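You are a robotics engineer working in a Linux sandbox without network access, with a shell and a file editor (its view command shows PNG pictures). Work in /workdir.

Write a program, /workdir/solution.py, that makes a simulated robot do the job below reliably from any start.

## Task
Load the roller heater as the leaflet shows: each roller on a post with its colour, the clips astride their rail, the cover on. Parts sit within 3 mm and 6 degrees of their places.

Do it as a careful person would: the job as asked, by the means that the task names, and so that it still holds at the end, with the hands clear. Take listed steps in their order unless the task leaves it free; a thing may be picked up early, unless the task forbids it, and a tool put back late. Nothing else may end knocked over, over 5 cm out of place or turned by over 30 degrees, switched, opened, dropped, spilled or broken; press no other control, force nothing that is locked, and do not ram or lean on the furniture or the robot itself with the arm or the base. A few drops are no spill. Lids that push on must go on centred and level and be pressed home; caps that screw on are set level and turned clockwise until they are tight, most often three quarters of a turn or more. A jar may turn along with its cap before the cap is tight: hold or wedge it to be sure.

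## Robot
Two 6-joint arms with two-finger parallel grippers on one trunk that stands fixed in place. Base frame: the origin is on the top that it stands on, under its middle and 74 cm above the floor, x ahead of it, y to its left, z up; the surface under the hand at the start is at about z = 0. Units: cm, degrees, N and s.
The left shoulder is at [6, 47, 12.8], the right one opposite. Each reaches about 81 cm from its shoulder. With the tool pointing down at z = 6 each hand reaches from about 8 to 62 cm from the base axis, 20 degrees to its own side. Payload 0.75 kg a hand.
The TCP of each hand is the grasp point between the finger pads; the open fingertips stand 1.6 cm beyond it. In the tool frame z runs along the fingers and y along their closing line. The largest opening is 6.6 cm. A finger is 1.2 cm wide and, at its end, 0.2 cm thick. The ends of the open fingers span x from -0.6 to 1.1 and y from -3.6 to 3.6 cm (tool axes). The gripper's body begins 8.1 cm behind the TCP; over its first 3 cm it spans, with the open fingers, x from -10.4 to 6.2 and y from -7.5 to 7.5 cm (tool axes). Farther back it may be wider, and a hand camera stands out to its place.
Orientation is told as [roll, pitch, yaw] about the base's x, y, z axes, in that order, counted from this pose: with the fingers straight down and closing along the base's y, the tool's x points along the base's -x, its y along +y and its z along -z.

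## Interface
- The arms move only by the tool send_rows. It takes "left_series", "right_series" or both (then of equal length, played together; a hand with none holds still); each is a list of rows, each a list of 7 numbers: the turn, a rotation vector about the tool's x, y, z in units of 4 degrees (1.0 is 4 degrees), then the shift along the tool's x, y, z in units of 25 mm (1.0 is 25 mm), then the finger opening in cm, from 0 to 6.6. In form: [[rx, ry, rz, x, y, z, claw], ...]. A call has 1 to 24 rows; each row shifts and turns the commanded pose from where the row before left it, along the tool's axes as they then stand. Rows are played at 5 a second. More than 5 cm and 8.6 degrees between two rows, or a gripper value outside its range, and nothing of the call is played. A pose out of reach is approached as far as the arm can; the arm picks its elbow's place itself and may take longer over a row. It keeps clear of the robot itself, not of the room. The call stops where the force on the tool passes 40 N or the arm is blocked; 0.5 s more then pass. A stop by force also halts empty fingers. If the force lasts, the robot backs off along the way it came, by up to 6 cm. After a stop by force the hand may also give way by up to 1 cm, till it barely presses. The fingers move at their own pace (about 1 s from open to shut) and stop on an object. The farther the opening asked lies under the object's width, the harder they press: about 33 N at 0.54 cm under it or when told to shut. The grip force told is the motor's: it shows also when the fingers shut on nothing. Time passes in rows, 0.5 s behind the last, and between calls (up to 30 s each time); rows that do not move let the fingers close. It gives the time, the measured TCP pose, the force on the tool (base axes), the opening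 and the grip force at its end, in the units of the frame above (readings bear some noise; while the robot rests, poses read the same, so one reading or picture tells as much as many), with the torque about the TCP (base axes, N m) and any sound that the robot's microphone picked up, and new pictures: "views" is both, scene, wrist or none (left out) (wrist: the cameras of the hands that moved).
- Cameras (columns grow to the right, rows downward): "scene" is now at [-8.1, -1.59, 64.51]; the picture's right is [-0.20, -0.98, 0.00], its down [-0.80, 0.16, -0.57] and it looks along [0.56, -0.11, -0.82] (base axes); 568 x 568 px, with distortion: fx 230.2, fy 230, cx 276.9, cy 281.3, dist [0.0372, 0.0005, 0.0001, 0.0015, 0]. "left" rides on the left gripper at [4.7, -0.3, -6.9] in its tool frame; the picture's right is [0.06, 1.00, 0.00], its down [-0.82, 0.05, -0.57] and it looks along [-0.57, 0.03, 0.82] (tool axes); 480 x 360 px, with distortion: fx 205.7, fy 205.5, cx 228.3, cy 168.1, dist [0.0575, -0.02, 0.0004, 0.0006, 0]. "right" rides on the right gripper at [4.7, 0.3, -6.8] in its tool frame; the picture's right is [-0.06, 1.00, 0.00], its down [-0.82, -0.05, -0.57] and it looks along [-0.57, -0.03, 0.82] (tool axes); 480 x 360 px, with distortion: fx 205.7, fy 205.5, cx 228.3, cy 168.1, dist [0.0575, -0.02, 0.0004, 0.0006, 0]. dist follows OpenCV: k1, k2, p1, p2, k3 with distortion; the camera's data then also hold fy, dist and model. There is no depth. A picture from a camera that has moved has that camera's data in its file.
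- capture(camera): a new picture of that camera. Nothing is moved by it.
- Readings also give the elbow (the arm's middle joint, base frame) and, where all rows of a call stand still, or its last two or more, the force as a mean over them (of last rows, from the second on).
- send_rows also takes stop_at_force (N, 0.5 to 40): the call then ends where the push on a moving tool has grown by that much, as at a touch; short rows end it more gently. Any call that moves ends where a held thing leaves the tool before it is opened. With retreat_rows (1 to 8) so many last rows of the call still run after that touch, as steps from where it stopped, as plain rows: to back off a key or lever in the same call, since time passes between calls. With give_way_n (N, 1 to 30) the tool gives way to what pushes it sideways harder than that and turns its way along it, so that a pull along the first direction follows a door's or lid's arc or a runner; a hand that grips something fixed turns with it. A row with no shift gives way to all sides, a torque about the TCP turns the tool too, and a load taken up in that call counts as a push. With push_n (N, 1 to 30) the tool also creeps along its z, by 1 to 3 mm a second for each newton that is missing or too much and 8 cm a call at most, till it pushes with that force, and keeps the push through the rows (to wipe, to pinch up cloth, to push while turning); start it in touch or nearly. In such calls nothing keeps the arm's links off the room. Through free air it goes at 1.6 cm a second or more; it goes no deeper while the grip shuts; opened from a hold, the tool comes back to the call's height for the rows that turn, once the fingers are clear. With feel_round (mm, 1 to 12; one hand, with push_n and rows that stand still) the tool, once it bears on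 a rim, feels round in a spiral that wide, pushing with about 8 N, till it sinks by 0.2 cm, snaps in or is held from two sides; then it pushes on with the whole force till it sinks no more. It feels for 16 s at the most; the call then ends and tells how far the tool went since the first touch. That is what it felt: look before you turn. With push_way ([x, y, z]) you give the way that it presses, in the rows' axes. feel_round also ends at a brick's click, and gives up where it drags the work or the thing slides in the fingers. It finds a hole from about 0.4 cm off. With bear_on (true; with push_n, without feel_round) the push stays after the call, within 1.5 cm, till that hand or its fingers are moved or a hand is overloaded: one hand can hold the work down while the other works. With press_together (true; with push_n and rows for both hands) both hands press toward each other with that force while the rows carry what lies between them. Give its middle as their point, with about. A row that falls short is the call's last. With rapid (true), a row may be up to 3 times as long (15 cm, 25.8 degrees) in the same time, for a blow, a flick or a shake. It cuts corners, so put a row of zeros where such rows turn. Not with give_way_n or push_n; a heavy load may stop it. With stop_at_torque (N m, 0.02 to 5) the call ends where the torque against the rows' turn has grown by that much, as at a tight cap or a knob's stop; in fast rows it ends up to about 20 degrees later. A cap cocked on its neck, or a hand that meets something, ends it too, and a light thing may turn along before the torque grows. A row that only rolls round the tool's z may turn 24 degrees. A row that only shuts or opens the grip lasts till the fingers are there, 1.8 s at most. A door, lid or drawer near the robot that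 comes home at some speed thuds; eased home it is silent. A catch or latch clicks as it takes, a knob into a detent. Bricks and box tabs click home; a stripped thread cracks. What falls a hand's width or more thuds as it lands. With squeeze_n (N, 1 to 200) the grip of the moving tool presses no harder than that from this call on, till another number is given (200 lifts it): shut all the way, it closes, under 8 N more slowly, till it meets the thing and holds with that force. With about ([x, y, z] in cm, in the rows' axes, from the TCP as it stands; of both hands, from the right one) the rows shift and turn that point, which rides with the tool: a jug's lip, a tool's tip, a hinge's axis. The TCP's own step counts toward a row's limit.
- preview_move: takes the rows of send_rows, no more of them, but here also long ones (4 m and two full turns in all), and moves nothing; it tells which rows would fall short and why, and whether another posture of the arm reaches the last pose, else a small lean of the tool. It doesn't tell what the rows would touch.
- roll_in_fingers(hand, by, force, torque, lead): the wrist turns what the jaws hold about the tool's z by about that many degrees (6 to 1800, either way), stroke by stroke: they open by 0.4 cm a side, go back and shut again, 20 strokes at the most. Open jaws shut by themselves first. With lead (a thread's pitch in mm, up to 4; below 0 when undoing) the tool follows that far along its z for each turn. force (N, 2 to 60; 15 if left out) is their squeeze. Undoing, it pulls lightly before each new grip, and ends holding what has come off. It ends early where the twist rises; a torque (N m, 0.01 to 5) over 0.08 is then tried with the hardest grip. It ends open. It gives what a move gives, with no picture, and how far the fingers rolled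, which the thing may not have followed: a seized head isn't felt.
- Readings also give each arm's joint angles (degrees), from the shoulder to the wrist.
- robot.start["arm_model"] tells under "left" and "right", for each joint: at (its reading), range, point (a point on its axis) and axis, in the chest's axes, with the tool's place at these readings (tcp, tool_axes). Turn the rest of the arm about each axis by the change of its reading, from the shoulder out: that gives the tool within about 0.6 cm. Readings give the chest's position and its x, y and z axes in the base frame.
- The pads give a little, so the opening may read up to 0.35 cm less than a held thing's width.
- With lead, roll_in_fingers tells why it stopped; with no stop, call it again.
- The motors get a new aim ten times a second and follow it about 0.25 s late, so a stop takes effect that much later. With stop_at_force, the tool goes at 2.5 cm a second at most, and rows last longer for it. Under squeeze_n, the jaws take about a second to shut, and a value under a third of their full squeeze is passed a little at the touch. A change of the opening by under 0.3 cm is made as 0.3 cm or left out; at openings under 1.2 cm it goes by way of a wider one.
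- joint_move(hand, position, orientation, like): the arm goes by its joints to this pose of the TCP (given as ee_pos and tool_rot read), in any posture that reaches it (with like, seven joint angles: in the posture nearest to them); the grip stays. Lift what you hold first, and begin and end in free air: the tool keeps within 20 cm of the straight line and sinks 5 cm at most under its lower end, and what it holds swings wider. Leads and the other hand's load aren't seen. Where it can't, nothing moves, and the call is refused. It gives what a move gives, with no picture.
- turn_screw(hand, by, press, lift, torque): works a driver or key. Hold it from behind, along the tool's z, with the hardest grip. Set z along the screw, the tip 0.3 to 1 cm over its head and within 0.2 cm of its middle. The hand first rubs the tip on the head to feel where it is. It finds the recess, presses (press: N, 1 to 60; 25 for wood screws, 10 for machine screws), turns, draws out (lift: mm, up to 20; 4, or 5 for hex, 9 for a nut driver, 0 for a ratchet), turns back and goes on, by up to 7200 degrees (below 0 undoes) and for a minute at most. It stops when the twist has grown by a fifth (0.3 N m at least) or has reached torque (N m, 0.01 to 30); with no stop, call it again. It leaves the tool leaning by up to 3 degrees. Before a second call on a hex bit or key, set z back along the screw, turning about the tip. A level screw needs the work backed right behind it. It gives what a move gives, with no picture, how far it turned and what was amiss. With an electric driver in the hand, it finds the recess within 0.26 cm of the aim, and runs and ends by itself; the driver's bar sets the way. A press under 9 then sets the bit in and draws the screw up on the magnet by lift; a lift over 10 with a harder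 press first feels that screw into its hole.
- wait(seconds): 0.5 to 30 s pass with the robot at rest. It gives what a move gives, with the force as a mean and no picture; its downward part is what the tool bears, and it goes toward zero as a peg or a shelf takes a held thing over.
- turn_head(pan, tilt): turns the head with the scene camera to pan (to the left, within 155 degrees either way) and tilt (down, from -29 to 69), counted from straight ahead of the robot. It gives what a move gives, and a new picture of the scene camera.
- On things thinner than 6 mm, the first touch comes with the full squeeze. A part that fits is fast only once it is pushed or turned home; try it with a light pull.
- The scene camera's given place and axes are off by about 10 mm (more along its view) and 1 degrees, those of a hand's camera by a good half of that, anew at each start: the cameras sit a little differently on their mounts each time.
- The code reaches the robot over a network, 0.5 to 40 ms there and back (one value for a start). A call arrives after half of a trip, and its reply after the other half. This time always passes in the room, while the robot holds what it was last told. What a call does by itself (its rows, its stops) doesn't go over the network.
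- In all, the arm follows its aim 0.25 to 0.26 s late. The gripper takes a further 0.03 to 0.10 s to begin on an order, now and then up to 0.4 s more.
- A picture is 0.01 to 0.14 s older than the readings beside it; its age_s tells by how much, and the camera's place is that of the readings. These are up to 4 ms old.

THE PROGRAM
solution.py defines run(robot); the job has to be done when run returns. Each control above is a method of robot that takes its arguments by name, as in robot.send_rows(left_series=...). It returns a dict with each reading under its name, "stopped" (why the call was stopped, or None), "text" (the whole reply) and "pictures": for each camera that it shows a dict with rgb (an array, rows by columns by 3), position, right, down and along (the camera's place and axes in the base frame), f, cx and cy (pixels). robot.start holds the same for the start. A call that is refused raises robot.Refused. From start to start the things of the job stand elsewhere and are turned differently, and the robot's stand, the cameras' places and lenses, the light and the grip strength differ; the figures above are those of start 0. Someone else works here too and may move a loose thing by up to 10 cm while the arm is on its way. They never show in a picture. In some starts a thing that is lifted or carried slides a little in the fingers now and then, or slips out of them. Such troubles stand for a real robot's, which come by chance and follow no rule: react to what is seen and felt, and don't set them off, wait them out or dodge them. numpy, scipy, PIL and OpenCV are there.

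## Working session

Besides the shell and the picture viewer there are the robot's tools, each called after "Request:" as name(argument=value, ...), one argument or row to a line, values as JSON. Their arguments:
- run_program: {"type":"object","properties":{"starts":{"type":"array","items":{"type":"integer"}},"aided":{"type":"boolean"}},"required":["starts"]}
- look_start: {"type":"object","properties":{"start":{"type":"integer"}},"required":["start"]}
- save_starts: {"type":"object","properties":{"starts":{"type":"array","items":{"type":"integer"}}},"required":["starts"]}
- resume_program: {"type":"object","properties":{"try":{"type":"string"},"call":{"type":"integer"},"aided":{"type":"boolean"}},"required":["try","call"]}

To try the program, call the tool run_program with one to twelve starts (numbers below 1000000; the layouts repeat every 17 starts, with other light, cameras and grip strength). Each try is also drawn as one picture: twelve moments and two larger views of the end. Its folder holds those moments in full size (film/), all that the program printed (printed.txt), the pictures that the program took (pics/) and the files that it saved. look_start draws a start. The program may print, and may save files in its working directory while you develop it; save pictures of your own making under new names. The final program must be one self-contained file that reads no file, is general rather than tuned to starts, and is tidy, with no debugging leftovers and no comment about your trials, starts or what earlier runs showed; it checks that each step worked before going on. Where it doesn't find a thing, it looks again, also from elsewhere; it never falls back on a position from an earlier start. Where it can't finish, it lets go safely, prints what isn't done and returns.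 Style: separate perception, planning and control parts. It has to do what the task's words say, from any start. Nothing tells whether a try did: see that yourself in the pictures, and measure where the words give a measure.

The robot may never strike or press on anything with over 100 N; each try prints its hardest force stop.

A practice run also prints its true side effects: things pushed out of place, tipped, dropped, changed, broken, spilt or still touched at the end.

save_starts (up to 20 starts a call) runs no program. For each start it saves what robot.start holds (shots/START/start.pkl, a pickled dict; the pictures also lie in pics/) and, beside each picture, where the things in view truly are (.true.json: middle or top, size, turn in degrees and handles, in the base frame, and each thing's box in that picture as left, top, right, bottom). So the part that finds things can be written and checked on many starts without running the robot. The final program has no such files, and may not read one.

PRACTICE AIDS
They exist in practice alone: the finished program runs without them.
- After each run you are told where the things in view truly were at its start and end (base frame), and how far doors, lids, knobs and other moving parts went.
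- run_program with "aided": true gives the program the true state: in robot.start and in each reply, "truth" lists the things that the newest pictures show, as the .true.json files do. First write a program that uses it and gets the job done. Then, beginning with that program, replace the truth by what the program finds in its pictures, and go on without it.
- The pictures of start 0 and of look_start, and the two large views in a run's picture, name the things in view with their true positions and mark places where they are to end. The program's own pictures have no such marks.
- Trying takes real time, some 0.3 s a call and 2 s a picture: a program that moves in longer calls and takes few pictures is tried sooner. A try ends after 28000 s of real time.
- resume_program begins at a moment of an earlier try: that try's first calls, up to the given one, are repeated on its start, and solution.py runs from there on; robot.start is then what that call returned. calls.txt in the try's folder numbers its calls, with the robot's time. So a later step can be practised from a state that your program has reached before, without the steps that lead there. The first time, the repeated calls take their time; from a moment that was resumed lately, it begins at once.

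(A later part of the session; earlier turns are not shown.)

```bash
cd /workdir && cat src/90_job.py
```

```text
FINGERTIP = np.array([0.3, 0.0, 1.75])
SIDESTEPS = (0.0, 0.13, -0.13, 0.25, -0.25)  # along the rail, for each try at a clip
DECK_POINTS = np.array(list(itertools.product(np.arange(-13, 13.1, 0.5), np.arange(-7, 7.1, 0.5), [DECK_TOP])))


class Scout:
    """Moves the cameras about to find the heater and the parts, one hand over the table at a time."""

    def __init__(self, robot, table):
        self.robot, self.table, self.out = robot, table, set(HANDS)
        self.arms = {hand: Arm(robot, hand) for hand in HANDS}
        self.models = {hand: arm.model for hand, arm in self.arms.items()}
        self.calibrated, self.heater_lost = False, False

    def park(self, hand):
        arm = self.arms[hand]
        arm.rise(CARRY, FINGERTIP)
        arm.travel(tool_pose((24, 45 * SIDE[hand], 26)))
        self.out.discard(hand)

    def park_both(self):
        for hand in sorted(self.out):
            self.park(hand)

    def take_turn(self, hand):
        for other in self.out - {hand}:
            self.park(other)
        self.out.add(hand)
        return self.arms[hand]

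    def look(self, arm):
        view = arm.look()
        if self.calibrated:
            self.table.bare |= looks_like_wood(view, CELLS)
        return view

    def look_from(self, hand, tool):
        arm = self.take_turn(hand)
        arm.opening = FULLY_OPEN
        arm.travel(tool)
        return self.look(arm)

    # ---- The heater ----

    def locate_heater(self):
        """Find the heater with the head's camera, the hands out of the way."""
        self.park_both()
        for pan, tilt in ((0, 58), (-20, 52), (20, 52), (0, 45)):
            picture = self.robot.turn_head(pan=pan, tilt=tilt)["pictures"]["scene"]
            fit = find_heater(View(picture, read_camera_pose(picture), SCENE_DOUBT), self.table.loaded)
            if fit:
                self.table.heater = on_table(fit.pose)
                return
        raise Setback("the heater is not to be seen")

    def regain_heater(self):
        """Find the heater with the head's camera, then closely with that of an empty hand."""
        self.locate_heater()
        table = self.table
        for hand in (hand for hand in HANDS if not table.hold or hand != table.hold.hand):
            for tool in heater_vantages(self.models[hand], table.heater, 3):
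                fit = find_heater(self.look_from(hand, tool), table.loaded, table.heater, 5, 15)
                if fit:
                    table.heater, self.heater_lost = on_table(fit.pose), False
                    return
        raise Setback("the hands' cameras did not find the heater")

    def calibrate(self):
        """Learn where the cameras sit and how far the joints' readings are off, from views of the heater."""
        table, sightings = self.table, []
        self.locate_heater()
        for hand, arm in self.arms.items():
            arm.model.reset()
            arm.goal = arm.tool
            arm.settle()
            if not arm.model.fit_mount(self.robot.start["pictures"][hand], self.robot.start[hand + "_gripper_width"]):
                arm.model.fit_mount(arm.picture(), arm.width)
        for hand in HANDS:
            for tool in heater_vantages(self.models[hand], table.heater, 6):
                fit = find_heater(self.look_from(hand, tool), table.loaded, table.heater, 7, 15)
                if fit:
                    sightings.append((hand, self.arms[hand].q, fit))
        if min(sum(hand == sighting[0] for sighting in sightings) for hand in HANDS) < 4:
            raise Setback("the hands' cameras did not find the heater")
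        table.heater, misses = calibrate(self.models, sightings, table.heater)
        for arm in self.arms.values():
            arm.goal, arm.model.doubt = arm.tool, CAMERA_DOUBT
        if misses.max() > 5:
            raise Setback("the views of the heater disagree")
        self.calibrated = True

    def sight_heater(self, view, loaded):
        """Make sure that the heater still is where it was. Returns its pose as this view has it."""
        table, was = self.table, self.table.heater
        fit = fit_heater(view, loaded, was) or find_heater(view, loaded, was, 12, 35)
        if not fit:
            self.heater_lost = True
            raise Setback("the heater is not where it was")
        table.heater = on_table(fit.pose)
        if apart(table.heater, was) > 1.5:
            raise Setback("the heater has moved")
        return fit.pose

    # ---- The parts ----

    def note_standing(self, view):
        table = self.table
        for kind in table.missing():
            for place, doubt in find_standing(view.without(kind.stuff, table.things()), kind):
                if not table.on_heater(place[:3, 3]):
                    table.note(Part(kind, place, doubt))

    def examine(self, kind, point):
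        """Look from several sides for a part that lies any way up near a point. Returns the views."""
        views = [self.look_from(hand, tool) for hand, tool in stations_round(self.models, point)]
        things = self.table.things(self.table.loose)
        place = find_fallen([view.without(kind.stuff, things) for view in views], kind, point, things)
        if place is not None:
            self.table.note(Part(kind, place))
        for view in views:
            self.note_standing(view)
        return views

    def best_lead(self, views, examined):
        """The (kind, point) at which most views show a missing part's colour that nothing known explains."""
        table, leads = self.table, []
        for kind, view in itertools.product(table.missing(), views):
            view = view.without(kind.stuff, table.things(table.loose))
            leads += [(kind, point) for floor in (FOOT, AMONG_POSTS) for point in find_stains(view, kind, floor)
                      if table.on_heater(point) == (floor == AMONG_POSTS)
                      and all(np.linalg.norm(point - other) > 2.5 for other in examined)]
        return max(leads, key=lambda lead: sum(np.linalg.norm(lead[1] - point) < 3 for _, point in leads), default=None)

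    def survey(self):
        """Look over the table, first where a part was lost, until every part that is still needed is known."""
        table, examined = self.table, []
        lost, table.lost = table.lost, None
        views = self.examine(*lost) if lost else []
        for stations in ([], *survey_rounds(self.models)):
            for hand, tool in stations:
                if table.missing():
                    views.append(self.look_from(hand, tool))
                    self.note_standing(views[-1])
            for _ in range(3):
                lead = self.best_lead(views[-8:], examined)
                if lead:
                    examined.append(lead[1])
                    self.examine(*lead)

    def sight_part(self, arm, part, radius, swing):
        """Look at a loose part again and make sure that it still is where it was."""
        view, was = self.look(arm), part.place
        fit = find_part(view, part.kind, was, radius, swing, self.table.things())
        if not fit:
            self.table.lose(part.kind, was)
            self.note_standing(view)
            raise Setback(f"a {part.kind.name} is not where it was")
        part.seen_at(right_way_up([view], part.kind, fit.pose, 0.6))
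        change = inverse(was) @ part.place
        if apart(part.place, was) > 1.0 or change[2, 2] < 0.9 or not part.kind.round and abs(change[0, 0]) < 0.8:
            raise Setback(f"a {part.kind.name} has moved")

    def sight_hold(self, arm, hold):
        """Look at the part in the hand. Returns the view with that part masked, or None if it isn't recognised."""
        view, was, kind = self.look(arm), hold.grasp, hold.kind
        if arm.width < 0.4:
            raise Setback(f"the {kind.name} has slipped out of the hand")
        fit = find_held(view, kind, arm.tool, was, self.table.things())
        if not fit or abs(arm.width - was.width) > 0.4:
            hold.held_by(was._replace(makeshift=True))
            return None
        hold.held_by(was._replace(tool=inverse(fit.pose) @ arm.tool))
        if differ(hold.grasp.tool, was.tool, 0.8, 8):
            raise Setback(f"the {kind.name} has shifted in the hand")
        view.mask(apply(fit.pose, kind.shape.points[kind.shape.stuff != CLEAR]), convex=True)
        return view

    def sight_seated(self, arm, move):
        """How the part sits in the frame of its seat, or None if it isn't to be seen there."""
        table, kind, view = self.table, move.part.kind, self.look(arm)
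        fit = kind is not COVER and fit_heater(view, table.loaded | {move.slot}, table.heater)
        heater = fit.pose if fit else table.heater
        fit = find_seated(view, kind, heater @ move.place, [(heater_shape(table.loaded), heater)])
        if not fit and kind is not COVER:
            self.sight_heater(view, table.loaded)
        return inverse(heater @ move.place) @ fit.pose if fit else None


class Job:
    """Moves the parts one by one, and takes stock after every step.

    unchecked   the move whose part may be on its seat but has not been seen there yet
    felt        how high over its seat that part was felt to stop
    attempt     the tool pose that the present step is meant to reach
    faults      what is amiss with parts that could not be set right, by slot
    """

    def __init__(self, robot):
        self.table, self.troubles = Table(), (Setback, robot.Refused, ValueError)
        self.scout = Scout(robot, self.table)
        self.planner = Planner(self.scout.models, self.table)
        self.unchecked, self.felt, self.attempt = None, np.inf, None
        self.repairs, self.faults = Counter(), {}

    # ---- Picking ----

    def grip(self, arm, kind, grasp, place):
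        """Come down on a part and close the fingers on it."""
        if arm.lower(place @ grasp.tool, grasp.pinch, way_up=way_up(place @ grasp.tool)) > 0.6:
            raise Setback(f"the fingers did not get down to the {kind.name}")
        arm.set_fingers(0.0)
        if abs(arm.width - grasp.width) > 0.4:
            raise Setback(f"the fingers missed the {kind.name}")
        self.table.hold, self.table.lost = Hold(kind, arm.hand, grasp, place), None

    def lift(self, arm, hold):
        place = arm.tool @ hold.place
        arm.rise(aloft(hold.kind, place)[2, 3], hold.foot)

    def pick(self, arm, move):
        part, grasp, kind = move.part, move.grasp, move.part.kind
        tool = self.attempt = part.place @ move.pick_turn @ grasp.tool
        over = kind.span(part.place)[1] + 1.0 - apply(tool, FINGERTIP)[2]
        rise = max(CARRY + 1 - apply(tool, FINGERTIP)[2], over + 2)
        arm.opening = grasp.width + PICK_MARGIN
        if tilt_of(tool) > 150:
            arm.travel(roomy(arm.hand, shifted(tool, tool[:3, 2] * rise / tool[2, 2])), grasp.pinch)
            self.scout.sight_part(arm, part, 2.0, 12)
        hover = shifted(part.place @ move.pick_turn @ grasp.tool, over * way_up(tool))
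        arm.travel(shifted(hover, (rise - over) * Z), grasp.pinch)
        arm.lower(hover, grasp.pinch, within=0.4)
        self.scout.sight_part(arm, part, 1.2, 0)
        self.table.lose(kind, part.place)
        self.grip(arm, kind, grasp, part.place @ move.pick_turn)
        self.lift(arm, self.table.hold)

    # ---- Placing ----

    def let_go(self, arm, margin):
        self.table.hold = None
        arm.set_fingers(arm.width + margin)
        arm.rise(max(CARRY + 1, apply(arm.tool, FINGERTIP)[2] + 4.5), FINGERTIP)

    def put_down(self, arm, hold, place):
        """Put the held part down on the table."""
        self.attempt = place @ hold.grasp.tool
        arm.travel(aloft(hold.kind, place) @ hold.grasp.tool, hold.foot)
        self.scout.sight_hold(arm, hold)
        arm.lower(shifted(place, 0.6 * Z) @ hold.grasp.tool, hold.foot)
        height = arm.press(shifted(place, -0.6 * Z) @ hold.grasp.tool, hold.foot, 4) - 0.6
        arm.relax()
        if height > FOOT + 0.7:
            raise Setback(f"something is in the way where the {hold.kind.name} is to be put down")
        self.table.note(Part(hold.kind, arm.tool @ hold.place))
        self.let_go(arm, PICK_MARGIN)

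    def aim(self, arm, hold, place):
        """Look at the held part and at the heater. Returns the tool's pose with the part in that place."""
        view = self.scout.sight_hold(arm, hold)
        if not view:
            raise Setback(f"the {hold.kind.name} is not in the hand as it should be")
        if hold.kind is COVER:
            view.unveil(apply(self.table.heater, DECK_POINTS))
        return self.scout.sight_heater(view, self.table.loaded) @ place @ hold.grasp.tool

    def come_over(self, arm, hold, place):
        """Bring the held part down to a look's distance over its post, rail or deck. Returns the aim from there."""
        home = self.aim(arm, hold, place)
        if hold.kind is CLIP:
            arm.lock(shifted(home, 1.3 * Z), hold.foot)
        arm.lower(shifted(home, (hold.kind.entry + 1.1) * Z), hold.foot, within=0.4)
        return self.aim(arm, hold, place)

    def touch_down(self, arm, hold, home):
        """Go down the rest of the way. A clip stays where its teeth first meet the rail, so it needs the most care."""
        if hold.kind is CLIP:
            arm.lock(arm.tool, hold.foot)
            arm.creep(shifted(home, (CLIP.entry - 0.25) * Z), hold.foot)
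        else:
            for height in (0.6, 0.25):
                arm.lower(shifted(home, (hold.kind.entry + height) * Z), hold.foot, within=0.25)

    def enter(self, arm, hold, place):
        """Bring the held part from above onto its post, rail or deck. Returns the tool's pose with the part home."""
        kind = hold.kind
        for _ in range(4):
            home = self.come_over(arm, hold, place)
            if np.linalg.norm(arm.miss(home, hold.foot)[:2]) < 0.3:
                self.touch_down(arm, hold, home)
                if self.press_to(arm, home, max(kind.entry - 0.9, 0.1), kind.resistance) < 0.35:
                    return home
                arm.relax()
            arm.rise(place[2, 3] + kind.entry + 3, hold.foot)
        raise Setback(f"the {kind.name} does not go into its place")

    def press_to(self, arm, home, height, force):
        """Press the held part down to that height over its seat. Returns the height left."""
        return arm.press(shifted(home, height * Z), self.table.hold.foot, min(force, FIRM))

    def press_home(self, arm, home, extra):
        """Press the held part down until it takes that much more force than it took to slide, and let go."""
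        self.press_to(arm, home, 0.35, FIRM)
        self.felt = self.press_to(arm, home, -0.8, max(arm.pushes) + extra) - 0.8
        arm.relax()
        self.let_go(arm, RELEASE_MARGIN)

    def seat(self, arm, hold, move):
        seat = self.table.heater @ move.place
        self.attempt = seat @ hold.grasp.tool
        arm.travel(aloft(hold.kind, seat) @ hold.grasp.tool, hold.foot)
        self.unchecked, self.felt = move, np.inf
        sidestep = SIDESTEPS[self.repairs[move.slot]] if hold.kind is CLIP else 0
        self.press_home(arm, self.enter(arm, hold, move.place @ upright(0, sidestep)), 6)

    def draw_off(self, arm, hold):
        """Take the held clip off the rail again: once its teeth stand on a divider, no push brings it home."""
        clear = shifted(arm.tool, (DECK_TOP + CLIP.entry + 0.6 - apply(arm.tool, hold.foot)[2]) * Z)
        if arm.rock_up(clear, hold.foot, self.table.heater[:3, 0]) > 0.5:
            raise Setback("the clip does not come off its rail")
        self.unchecked = None
        self.lift(arm, hold)

    def check_seated(self, move):
        """See that the part that was put in last sits home, and set it right if it doesn't."""
        arm, table, kind = self.scout.take_turn(move.hand), self.table, move.part.kind
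        seat = table.heater @ move.place
        if apart(arm.tool, seat @ move.grasp.tool) > 2 or arm.opening < move.grasp.width:
            arm.opening = move.grasp.width + RELEASE_MARGIN
            arm.travel(shifted(seat @ move.grasp.tool, 6.5 * Z), move.grasp.pinch)
        sits = self.scout.sight_seated(arm, move)
        if sits is None:
            self.unchecked = None
            table.lose(kind, seat)
            raise Setback(f"the {kind.name} is not on its seat")
        self.faults.pop(move.slot, None)
        high, lean = (0.55, 1.6 * kind.lean) if abs(self.felt) < 0.25 else (0.4, kind.lean)
        if sits[2, 3] > high or tilt_of(sits) > lean:
            self.faults[move.slot] = f"is {sits[2, 3]:.1f} cm high and tilted by {tilt_of(sits):.0f} degrees"
        if move.slot not in self.faults or self.repairs[move.slot] + 1 == len(SIDESTEPS):
            table.loaded, self.unchecked = table.loaded | {move.slot}, None
            return
        self.repairs[move.slot] += 1
        if kind is COVER:
            table.loose, self.unchecked = [Part(kind, seat @ sits)], None
            return
        seat = table.heater @ move.place
        self.grip(arm, kind, move.grasp, shifted(seat, sits[:3, 3] @ seat[:3, :3].T))
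        if kind is CLIP:
            self.draw_off(arm, table.hold)
        else:
            self.press_home(arm, seat @ move.grasp.tool, 12)

    # ---- The whole job ----

    def engaged(self, arm, hold):
        """Whether the held part is on its post or rail already."""
        if not self.unchecked:
            return False
        x, y, z = apply(inverse(self.table.heater @ self.unchecked.place) @ arm.tool, hold.foot)
        return np.hypot(x, y) < 1.0 and z < hold.kind.entry - 0.55

    def recover(self):
        """Find out whether a hand still holds its part, and bring the hands up to where they can move freely."""
        for hand in sorted(self.scout.out):
            arm, hold = self.scout.arms[hand], self.table.hold
            if hold and hold.hand == hand:
                arm.set_fingers(0.0)
                if arm.width < 0.4:
                    self.table.lose(hold.kind, arm.tool @ hold.place, 15)
                elif not self.engaged(arm, hold):
                    self.unchecked = None
                    self.lift(arm, hold)
                    arm.settle()
                    continue
            if arm.opening == 0:
                self.let_go(arm, RELEASE_MARGIN)
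            arm.rise(CARRY + 1, FINGERTIP)
            arm.settle()

    def move_a_part(self):
        """Pick up the next part, or place the one that is held."""
        table, move = self.table, self.planner.next_move()
        if not move and not table.hold:
            table.loose = []
            raise Setback("no hand can bring the next part to its place")
        arm = self.scout.take_turn(move.hand if move else table.hold.hand)
        if not table.hold:
            self.pick(arm, move)
        elif move and move.slot is not None:
            self.seat(arm, table.hold, move)
        else:
            self.put_down(arm, table.hold, move.place if move else table.hold.origin)

    def advance(self):
        """Take the next step."""
        table, scout = self.table, self.scout
        if not scout.calibrated:
            scout.calibrate()
        elif scout.heater_lost:
            scout.regain_heater()
        elif self.unchecked:
            self.check_seated(self.unchecked)
        elif not table.hold and table.missing() and (table.lost or not table.candidates()):
            scout.survey()
            if not table.candidates():
                raise Setback("not found: " + ", ".join(kind.name for kind in table.missing()))
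        else:
            self.move_a_part()

    def work(self):
        """Take steps until the heater is loaded or the steps lead nowhere."""
        setbacks, steps, shaken = Counter(), 0, False
        while self.table.open_slots() and steps < 50 and max(setbacks.values(), default=0) < 5:
            done, steps, self.attempt = len(self.table.loaded), steps + 1, None
            try:
                if shaken:
                    self.recover()
                    shaken = False
                self.advance()
            except self.troubles as setback:
                print(setback)
                setbacks[str(setback)] += 1
                self.table.mishaps += [] if self.attempt is None else [self.attempt]
                shaken = True
            if len(self.table.loaded) > done:
                setbacks, steps = Counter(), 0

    def wind_up(self):
        """Put down what is still held, take the hands clear, and tell what isn't done."""
        for _ in range(4):
            try:
                self.recover()
                hold = self.table.hold
                if hold:
                    self.put_down(self.scout.take_turn(hold.hand), hold, hold.origin)
                self.scout.park_both()
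                break
            except self.troubles as setback:
                print(setback)
        for kind, count in self.table.needed().items():
            print(f"not done: {count} x {kind.name} not in place")
        for slot, fault in self.faults.items():
            print(f"not done: a {SLOTS[slot][0].name} {fault}")


def run(robot):
    job = Job(robot)
    try:
        job.work()
    finally:
        job.wind_up()
```

```bash
cd /workdir && cat src/60_table.py src/55_calib.py dev/trace.py dev/build.sh dev/mkresume.py
```

```text
# ---- What is known of the table ---------------------------------------------

CELLS = np.stack(np.meshgrid(np.arange(0, 60, 0.5), np.arange(-60, 60, 0.5), [0.0]), -1)[:, :, 0]
AMONG_POSTS = 7.0  # about the height at which a part lies that has fallen on the heater

# Obstacles are rounded upright prisms: x, y, yaw, half x, half y, radius, top.
ROBOT = [(0, 0, 0, 0, 0, 6.0, 5.0), (-2, 0, 0, 0, 0, 3.5, 70.0),
         *((*shoulder(hand)[:2], 0, 0, 0, radius, top)
           for hand in HANDS for radius, top in ((10.5, 1.5), (7.0, 7.5), (4.0, 18.0)))]


def prisms_of(blocks, place):
    return [(*place[:2, 3], yaw_of(place), half_x, half_y, radius, place[2, 3] + top)
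            for half_x, half_y, radius, top in blocks]


def bulk_of(kind, place):
    if tilt_of(place) < 1:
        return prisms_of(kind.blocks, place)
    corners = kind.corners(place)
    middle, size, yaw = cv2.minAreaRect(corners[:, :2].astype(np.float32))
    return [(*middle, yaw, size[0] / 2, size[1] / 2, 0, corners[:, 2].max())]


def clearance(points, prisms):
    """How far each point lies outside the nearest prism."""
    gap = np.full(points.shape[:-1], 20.0)
    for x, y, yaw, half_x, half_y, radius, top in prisms:
        out = np.abs((points[..., :2] - (x, y)) @ turn(2, yaw)[:2, :2]) - (half_x, half_y)
        aside = np.hypot(*np.moveaxis(np.maximum(out, 0), -1, 0)) + np.minimum(out.max(-1), 0) - radius
        gap = np.minimum(gap, np.maximum(aside, points[..., 2] - top))
    return gap


class Part:
    """A loose part. One that is seen nearly upright is taken to stand."""

    def __init__(self, kind, place, doubt=0.0):
        self.kind, self.grasps = kind, kind.grasps
        self.seen_at(place, doubt)

    def seen_at(self, place, doubt=0.0):
        self.middle, self.doubt = apply(place, self.kind.shape.middle), doubt
        if tilt_of(place) < self.kind.lean + 2:
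            place = upright(*(self.middle - self.kind.shape.middle[2] * Z), yaw_of(place))
        self.place = place


class Hold:
    """A part in a hand, and the pose that it came from. Its place and foot are in the tool's frame."""

    def __init__(self, kind, hand, grasp, origin):
        self.kind, self.hand, self.origin = kind, hand, origin
        self.held_by(grasp)

    def held_by(self, grasp):
        self.grasp, self.grasps, self.place = grasp, [grasp], inverse(grasp.tool)
        self.foot = self.place[:3, 3]


class Table:
    """The heater, its loaded slots, the parts that are loose or in a hand, and where the table is bare.

    lost      the kind of the part that went missing last, and the point at which to look for it
    mishaps   the tool poses at which picking or placing has gone wrong
    """

    def __init__(self):
        self.heater, self.loaded, self.loose, self.hold = None, frozenset(), [], None
        self.lost, self.mishaps, self.bare = None, [], np.zeros(CELLS.shape[:2], bool)

    def seat(self, slot):
        return self.heater @ SLOTS[slot][1]

    def open_slots(self):
        """The empty slots of the leaflet's first unfinished step."""
        empty = [slot for slot in range(len(SLOTS)) if slot not in self.loaded]
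        return [slot for slot in empty if SLOTS[slot][0] is SLOTS[empty[0]][0]]

    def needed(self):
        return Counter(kind for slot, (kind, _) in enumerate(SLOTS) if slot not in self.loaded)

    def missing(self):
        """The kinds of which fewer parts are known than are still needed."""
        return list(self.needed() - Counter(part.kind for part in self.loose))

    def on_heater(self, point):
        return (np.abs(apply(inverse(self.heater), point)[:2]) < (13.5, 7.5)).all()

    def strays(self):
        return [part for part in self.loose if self.on_heater(part.middle)]

    def candidates(self):
        """The parts that may go next: the one in the hand, any that lie on the heater, else all of the step."""
        parts = [part for part in self.loose if part.kind is SLOTS[self.open_slots()[0]][0]]
        return [self.hold] if self.hold else [part for part in parts if part in self.strays()] or parts

    def note(self, part):
        """Enter a part, unless a better sighting has one there."""
        same = [other for other in self.loose if np.linalg.norm(other.middle - part.middle) < 2.0]
        if all(other.doubt >= part.doubt for other in same):
            self.loose = [other for other in self.loose if other not in same] + [part]

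    def lose(self, kind, place, radius=0.0):
        """A part is gone from that place, and others within the radius may have been knocked."""
        point = apply(place, kind.shape.middle)
        point[2] = (AMONG_POSTS if self.on_heater(point) else FOOT) + kind.shows_at
        self.loose, self.lost = [part for part in self.loose if apart(part.place, place) > radius], (kind, point)

    def things(self, parts=()):
        """The heater and these parts, each as (shape, pose)."""
        return [(heater_shape(self.loaded), self.heater), *((part.kind.shape, part.place) for part in parts)]

    def prisms(self, without=(), also_loaded=()):
        prisms = [*ROBOT, *prisms_of([(13.5, 7.5, 0, DECK_TOP)], self.heater),
                  *prisms_of([(0.3, 6.1, 0, RAIL_TOP)], self.heater @ upright(RAIL_X, 0))]
        for slot, (kind, _) in enumerate(SLOTS):
            if slot in self.loaded or slot in also_loaded:
                prisms += bulk_of(kind, self.seat(slot))
            elif kind.round:
                prisms += prisms_of([(0, 0, POST_RADIUS[kind.stuff], POST_TOP - DECK_TOP)], self.seat(slot))
        for part in self.loose:
            if part not in without:
                prisms += bulk_of(part.kind, part.place)
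        return prisms

    def is_bare(self, points):
        cells = ((points[..., :2] - CELLS[0, 0, :2]) / 0.5).round().astype(int)
        column, line = np.moveaxis(np.clip(cells, 0, np.array(CELLS.shape[1::-1]) - 1), -1, 0)
        return self.bare[line, column]


# ---- Calibration ------------------------------------------------------------

OFFSET_DOUBT = np.array([1.2, 1.2, 1.2, 4.0, 4.0, 4.0])
SLACK_DOUBT = np.r_[np.radians([0.3] * 3), [0.1] * 3]
CAMERA_DOUBT = spread(0.25, 0.1)
UNCALIBRATED_DOUBT = spread(4.0, 1.2)
SCENE_DOUBT = spread(1.0, (0.7, 0.7, 1.2))


class HandModel:
    """Where a hand and its camera truly are, given the joints' readings."""

    def __init__(self, hand, mount):
        self.hand, self.mount = hand, mount
        self.reset()

    def reset(self):
        self.offsets, self.slack, self.doubt = np.zeros(6), np.eye(4), UNCALIBRATED_DOUBT

    def tool(self, q):
        return forward_kinematics(self.hand, q + self.offsets) @ self.slack

    def joints(self, tool):
        return inverse_kinematics(self.hand, tool @ inverse(self.slack)) - self.offsets

    def view(self, picture, q, opening):
        tool = self.tool(q)
        view = View(picture, tool @ self.mount, self.doubt)
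        for side in (-1, 1):
            view.mask(apply(tool, finger_outline(side, opening)))
        return view

    def fit_mount(self, picture, opening):
        """Find the camera's place on the hand from the fingers' outline. Tells whether it did."""
        view, shape = View(picture, self.mount, spread(0.4, (0.35, 0.35, 0.6))), finger_shape(opening)
        points, normals, _ = shape.outline(view.eye)
        shifts = np.array(list(itertools.product(np.arange(-1.7, 1.71, 0.13), repeat=3)))[:, None]
        dark = cv2.GaussianBlur(ramp(view.rgb.max(2), 100, 50), (0, 0), 1.5)
        inside, outside = (view.sample(dark, view.project(shifts + points[::2] + k * normals[::2]))
                           for k in (-0.1, 0.1))
        guess = pose(p=shifts[(inside - outside).mean(1).argmax(), 0])
        fit = Fit(view, shape, guess, spread(0.01, 0.05), (8, 5, 3, 2.5))
        if fit.good(70, 0.7):
            self.mount = inverse(fit.pose) @ self.mount
        return fit.good(70, 0.7)


def calibrate(models, sightings, heater):
    """Fit the joints' offsets to sightings (hand, readings, fit) of the heater.

    Returns the heater's pose and how badly each sighting disagrees, in standard deviations.
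    """
    seen, scales = [], []
    for _, _, fit in sightings:
        seen.append(inverse(fit.view.camera) @ fit.pose)
        carry = adjoint(inverse(seen[-1]))
        covariance = np.linalg.inv(fit.information + 1e-3 * np.eye(6)) + carry @ CAMERA_DOUBT @ carry.T
        scales.append(np.linalg.inv(np.linalg.cholesky(covariance)))

    def misses(x):
        for hand, values in zip(HANDS, x[3:].reshape(2, 12)):
            models[hand].offsets, models[hand].slack = values[:6] * OFFSET_DOUBT, from_twist(values[6:] * SLACK_DOUBT)
        place = upright(x[0], x[1], 0, x[2])
        rows = [scale @ to_twist(inverse(models[hand].tool(q) @ models[hand].mount @ T) @ place)
                for (hand, q, _), T, scale in zip(sightings, seen, scales)]
        return np.concatenate([*rows, x[3:]])

    x = least_squares(misses, np.r_[heater[:2, 3], yaw_of(heater), np.zeros(24)], max_nfev=12).x
    return upright(x[0], x[1], 0, x[2]), np.linalg.norm(misses(x)[:-24].reshape(-1, 6), axis=1)




# ---- dev tracing (not part of the final file) ----
import pickle as _pk, traceback as _tb, time as _time
_OUT = []
_CALLS = []
def _log(*a): _OUT.append('%4d ' % len(_CALLS) + ' '.join(str(x) for x in a))
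def _r(v, n=2): return '[' + ' '.join('%.*f' % (n, x) for x in np.ravel(v)) + ']'
def _tw(T): x = to_twist(T); return _r(np.degrees(x[:3]), 1) + _r(x[3:])
class _Proxy:
    def __init__(s, r): s._r = r; s.start = r.start; s.Refused = r.Refused; s.last = r.start; s.truth = r.start.get('truth')
    def __getattr__(s, name):
        def call(**kw):
            try: rep = getattr(s._r, name)(**kw)
            except s.Refused as e:
                _log('REFUSED', name, e); _CALLS.append((name, kw, str(e))); raise
            _CALLS.append((name, kw, _strip(rep))); s.last = rep
            if rep.get('pictures') and rep.get('truth'): s.truth = rep['truth']
            if rep.get('stopped'): _log('STOPPED', rep['stopped'])
            return rep
        return call
def _strip(rep):
    out = {k: v for k, v in rep.items() if k not in ('arm_model',)}
    out['pictures'] = {c: {k: v for k, v in p.items() if k != 'rgb'} for c, p in (rep.get('pictures') or {}).items()}
    return out
def _wrap(owner, name, after=None, before=None):
    f = owner[name] if isinstance(owner, dict) else getattr(owner, name, None)
    if f is None: return
    def g(*a, **k):
        if before: before(*a, **k)
        out = f(*a, **k)
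        if after: after(out, *a, **k)
        return out
    if isinstance(owner, dict): owner[name] = g
    else: setattr(owner, name, g)
_FITS = []
def _fitlog(what, fit, guess):
    if fit is None: return _log('   ', what, 'NONE')
    _FITS.append((len(_CALLS), what, fit)) if globals().get('_KEEP') else None
    _log('   ', what, '%d/%d' % (fit.support, fit.expected), 's%.2f' % getattr(fit, 'score', 0), 'at', _r(fit.pose[:3, 3]), 'yaw %.1f tilt %.1f' % (yaw_of(fit.pose), tilt_of(fit.pose)),
         'd', _tw(inverse(guess) @ fit.pose) if guess is not None else '', 'sd', _r(np.sqrt(np.diag(fit.covariance)[3:])))
_depth = [0]
def _nested(name, label):
    f = globals()[name]
    def g(*a, **k):
        _depth[0] += 1
        try: out = f(*a, **k)
        finally: _depth[0] -= 1
        if not _depth[0]: label(out, *a, **k)
        return out
    globals()[name] = g
_nested('fit_part', lambda o, v, kind, guess, *a, **k: _fitlog('fit ' + kind.name, o, guess))
_nested('find_part', lambda o, v, kind, guess, *a, **k: _fitlog('find ' + kind.name, o, guess))
_nested('find_seated', lambda o, v, kind, guess, *a, **k: _fitlog('fit ' + kind.name, o, guess))
_nested('fit_heater', lambda o, v, l, guess, *a, **k: _fitlog('fit heater', o, guess))
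_nested('find_heater', lambda o, v, l, near=None, *a, **k: _fitlog('find heater', o, near))
_nested('find_standing', lambda o, v, kind: o and _log('    standing', kind.name, *[_r(T[:2, 3], 1) + '%.2f' % d for T, d in o]))
_nested('find_held', lambda o, v, kind, tool, grasp, *a: _fitlog('held ' + kind.name, o, tool @ inverse(grasp.tool)))
_nested('find_fallen', lambda o, v, kind, near, *a: _log('    fallen', kind.name, len(v), 'near', _r(near, 1), None if o is None else (_r(apply(o, kind.shape.middle)), 'z', _r(o[:3, 2]), 'x', _r(o[:3, 0]))))
_G = globals()
_wrap(_G, 'calibrate', lambda o, m, *a: _log('CALIB', _r(o[1], 1), [_r(x.offsets, 1) for x in m.values()]))
_wrap(Planner, 'next_move', lambda m, *a, **k: _log('PLAN', m and (m.hand, m.part.kind.name, 'held' if isinstance(m.part, Hold) else _r(m.part.middle, 1), 'grasp', [g is m.grasp for g in m.part.grasps].index(True), 'pitch %.0f' % (180 - tilt_of(m.grasp.tool)), 'slot', m.slot, _r(m.place[:3, 3], 1), 'tilt %.0f' % tilt_of(m.place), 'cost %.1f' % m.cost)))
_wrap(Arm, 'follow', lambda o, s, goals, point: _log('      go', s.hand[0], _r(apply(s.tool, point)), 'miss', _r(np.degrees(to_twist(s.goal @ inverse(s.tool))[:3]), 1), _r(s.miss(s.goal, point)), 'b%.1f' % (s.bias[0, 1] + s.heading[1] * s.bias[1, 1]), 'P%.1f' % s.pushes[-1] if s.strain.any() else '', 'L' + _r((s.q - s.locked)[s.COARSE]) if s.locked is not None else '', 'F', _r(s.force, 0), 'w', s.width))
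_wrap(Arm, 'lower', lambda o, s, goal, point, within=.15, **k: o < within or _log('    lowered', o, 'miss', _r(s.miss(goal, point))))
_wrap(Scout, 'sight_seated', lambda o, s, arm, m: _log('  SITS', m.slot, o is not None and _tw(o)))
_wrap(Arm, 'press', lambda o, s, goal, point, f, **k: _log('    pressed to %.0f N, left %.2f' % (f, o), 'miss', _r(s.miss(goal, point)[:2]), 'push %.0f max %.0f' % (s.pushes[-1], max(s.pushes))))
_wrap(Arm, 'set_fingers', lambda o, s, op, **k: _log('    fingers', op, '->', s.width))
_wrap(Setback, '__init__', lambda o, s, m='': _log('SETBACK', m))
for _n in ('pick', 'seat', 'put_down', 'survey', 'park', 'locate_heater', 'recover', 'examine', 'check_seated'):
    for _c in (Job, Scout): _wrap(_c, _n, before=lambda *a, _n=_n, **k: _log(' ', _n.upper()))
def print(*a): _log("PRINT", *a) if not str(a[0]).startswith("calls") else __builtins__["print"](*a) if isinstance(__builtins__, dict) else __builtins__.print(*a)
def _restore(job):
    import base64, zlib
    st = _pk.loads(zlib.decompress(base64.b64decode(_STATE)))
    for h, a in job.scout.arms.items():
        for k, v in st[h].items(): setattr(a, k, v)
        for k, v in st[h + 'm'].items(): setattr(a.model, k, v)
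    t = job.table; t.heater, t.loaded, t.bare = st['heater'], st['loaded'], st['bare']
    t.loose = [Part(KINDS[k], p, d) for k, p, d in st['loose']]
    if st['hold']:
        k, h, g, o = st['hold']; t.hold = Hold(KINDS[k], h, Grasp(*g), o)
    if st.get('lost'): t.lost = KINDS[st['lost'][0]], st['lost'][1]
    job.scout.out, job.scout.calibrated = st['out'], True
def _prestart(robot):
    if '_STATE' in _G:
        robot.start = dict(robot.start); robot.start['pictures'] = {h: dict(right=X, down=Y, along=Z, position=0 * X) for h in HANDS}
        _wrap(Job, '__init__', lambda o, s, *a: _restore(s))
_run = run
def run(robot):
    p = _Proxy(robot); t0 = _time.process_time(); _prestart(p)
    try: _run(p)
    except Exception:
        _log(_tb.format_exc()); print(_tb.format_exc()[-600:])
    finally:
        _log('END t', p.last.get('time_s'), 'cpu %.0f' % (_time.process_time() - t0))
        if not globals().get('_KEEP'):
            open('trace.txt', 'w').write('\n'.join(_OUT) + '\n')
            _pk.dump((_strip(robot.start) | {'arm_model': None}, _CALLS), open('calls.pkl', 'wb'))
            print('calls', len(_CALLS), '|', ' | '.join(l.strip()[:90] for l in _OUT if 'SETBACK' in l)[-700:])
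_TRUTH = [None]
def _true_rel(job, hold, move):
    T = _TRUTH[0].truth
    if not T: return
    h = [t for t in T if 'heater' in t['name']]
    seat = job.table.heater @ move.place
    c = [t for t in T if 'clip' in t['name'] and np.hypot(*(np.array(t['centre'][:2]) - seat[:2, 3])) < 1.6]
    if h and c:
        H = upright(*h[0]['centre'][:2], 0, h[0]['yaw'])
        _log('    TRUE', 'heater', h[0]['centre'], h[0]['yaw'], 'clip', c[0]['centre'], c[0]['yaw'], 'rel', _r(apply(inverse(H @ move.place), c[0]['centre'])))
_wrap(_Proxy, '__init__', lambda o, s, r: _TRUTH.__setitem__(0, s))
_wrap(Job, 'aim', lambda o, s, arm, hold, place: hold.kind is CLIP and (_log('    AIM foot in seat', _r(-arm.miss(o, hold.foot) @ (s.table.heater @ place)[:3, :3]), 'sidestep', _r(place[:3, 3] - s.unchecked.place[:3, 3])), _true_rel(s, hold, s.unchecked)))
_wrap(Scout, 'sight_seated', lambda o, s, arm, m: m.part.kind is CLIP and _true_rel(s, None, m))
#!/bin/bash
cd /workdir; cat src/*.py > solution.py; [ "$1" = final ] || cat dev/trace.py >> solution.py; python3 -c "exec(open('solution.py').read())" && wc -l solution.py
"""mkresume.py run call [python to edit st]: build a solution.py that carries the job's state at the last step boundary up to that call"""
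import sys,os,pickle,base64,zlib,copy; sys.path.insert(0,'/workdir/dev')
import replay, numpy as np
run,upto=sys.argv[1],int(sys.argv[2]); f=f'/workdir/tmp/state2_{run}_{upto}.pkl'
if not os.path.exists(f):
    S={}
    def patch(G):
        def snap(job,*a):
            sc=getattr(job,'scout',job)
            if getattr(job,'unchecked',None): return
            t=job.table; K=G['KINDS']; st=dict(k=len(G['_CALLS']),heater=t.heater,loaded=t.loaded,bare=t.bare,out=sc.out,loose=[(K.index(p.kind),p.place,p.doubt) for p in t.loose],
                hold=t.hold and (K.index(t.hold.kind),t.hold.hand,tuple(t.hold.grasp),t.hold.origin),lost=getattr(t,'lost',None) and (K.index(t.lost[0]),t.lost[1]))
            for h,a in sc.arms.items():
                st[h]={k:getattr(a,k) for k in('command','goal','heading','opening')}; st[h+'m']={k:v for k,v in vars(a.model).items()}
            S['s']=copy.deepcopy(st)
        G['_wrap'](G['Job'],'advance',before=snap)
    replay.replay(run,upto,patch); pickle.dump(S['s'],open(f,'wb'))
st=pickle.load(open(f,'rb')); os.system('/workdir/dev/build.sh')
if len(sys.argv)>3: exec(sys.argv[3])
open('/workdir/solution.py','a').write('_STATE = %r\n'%base64.b64encode(zlib.compress(pickle.dumps(st))).decode()); print('resume at call',st['k'],'loaded',sorted(st['loaded']))
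```

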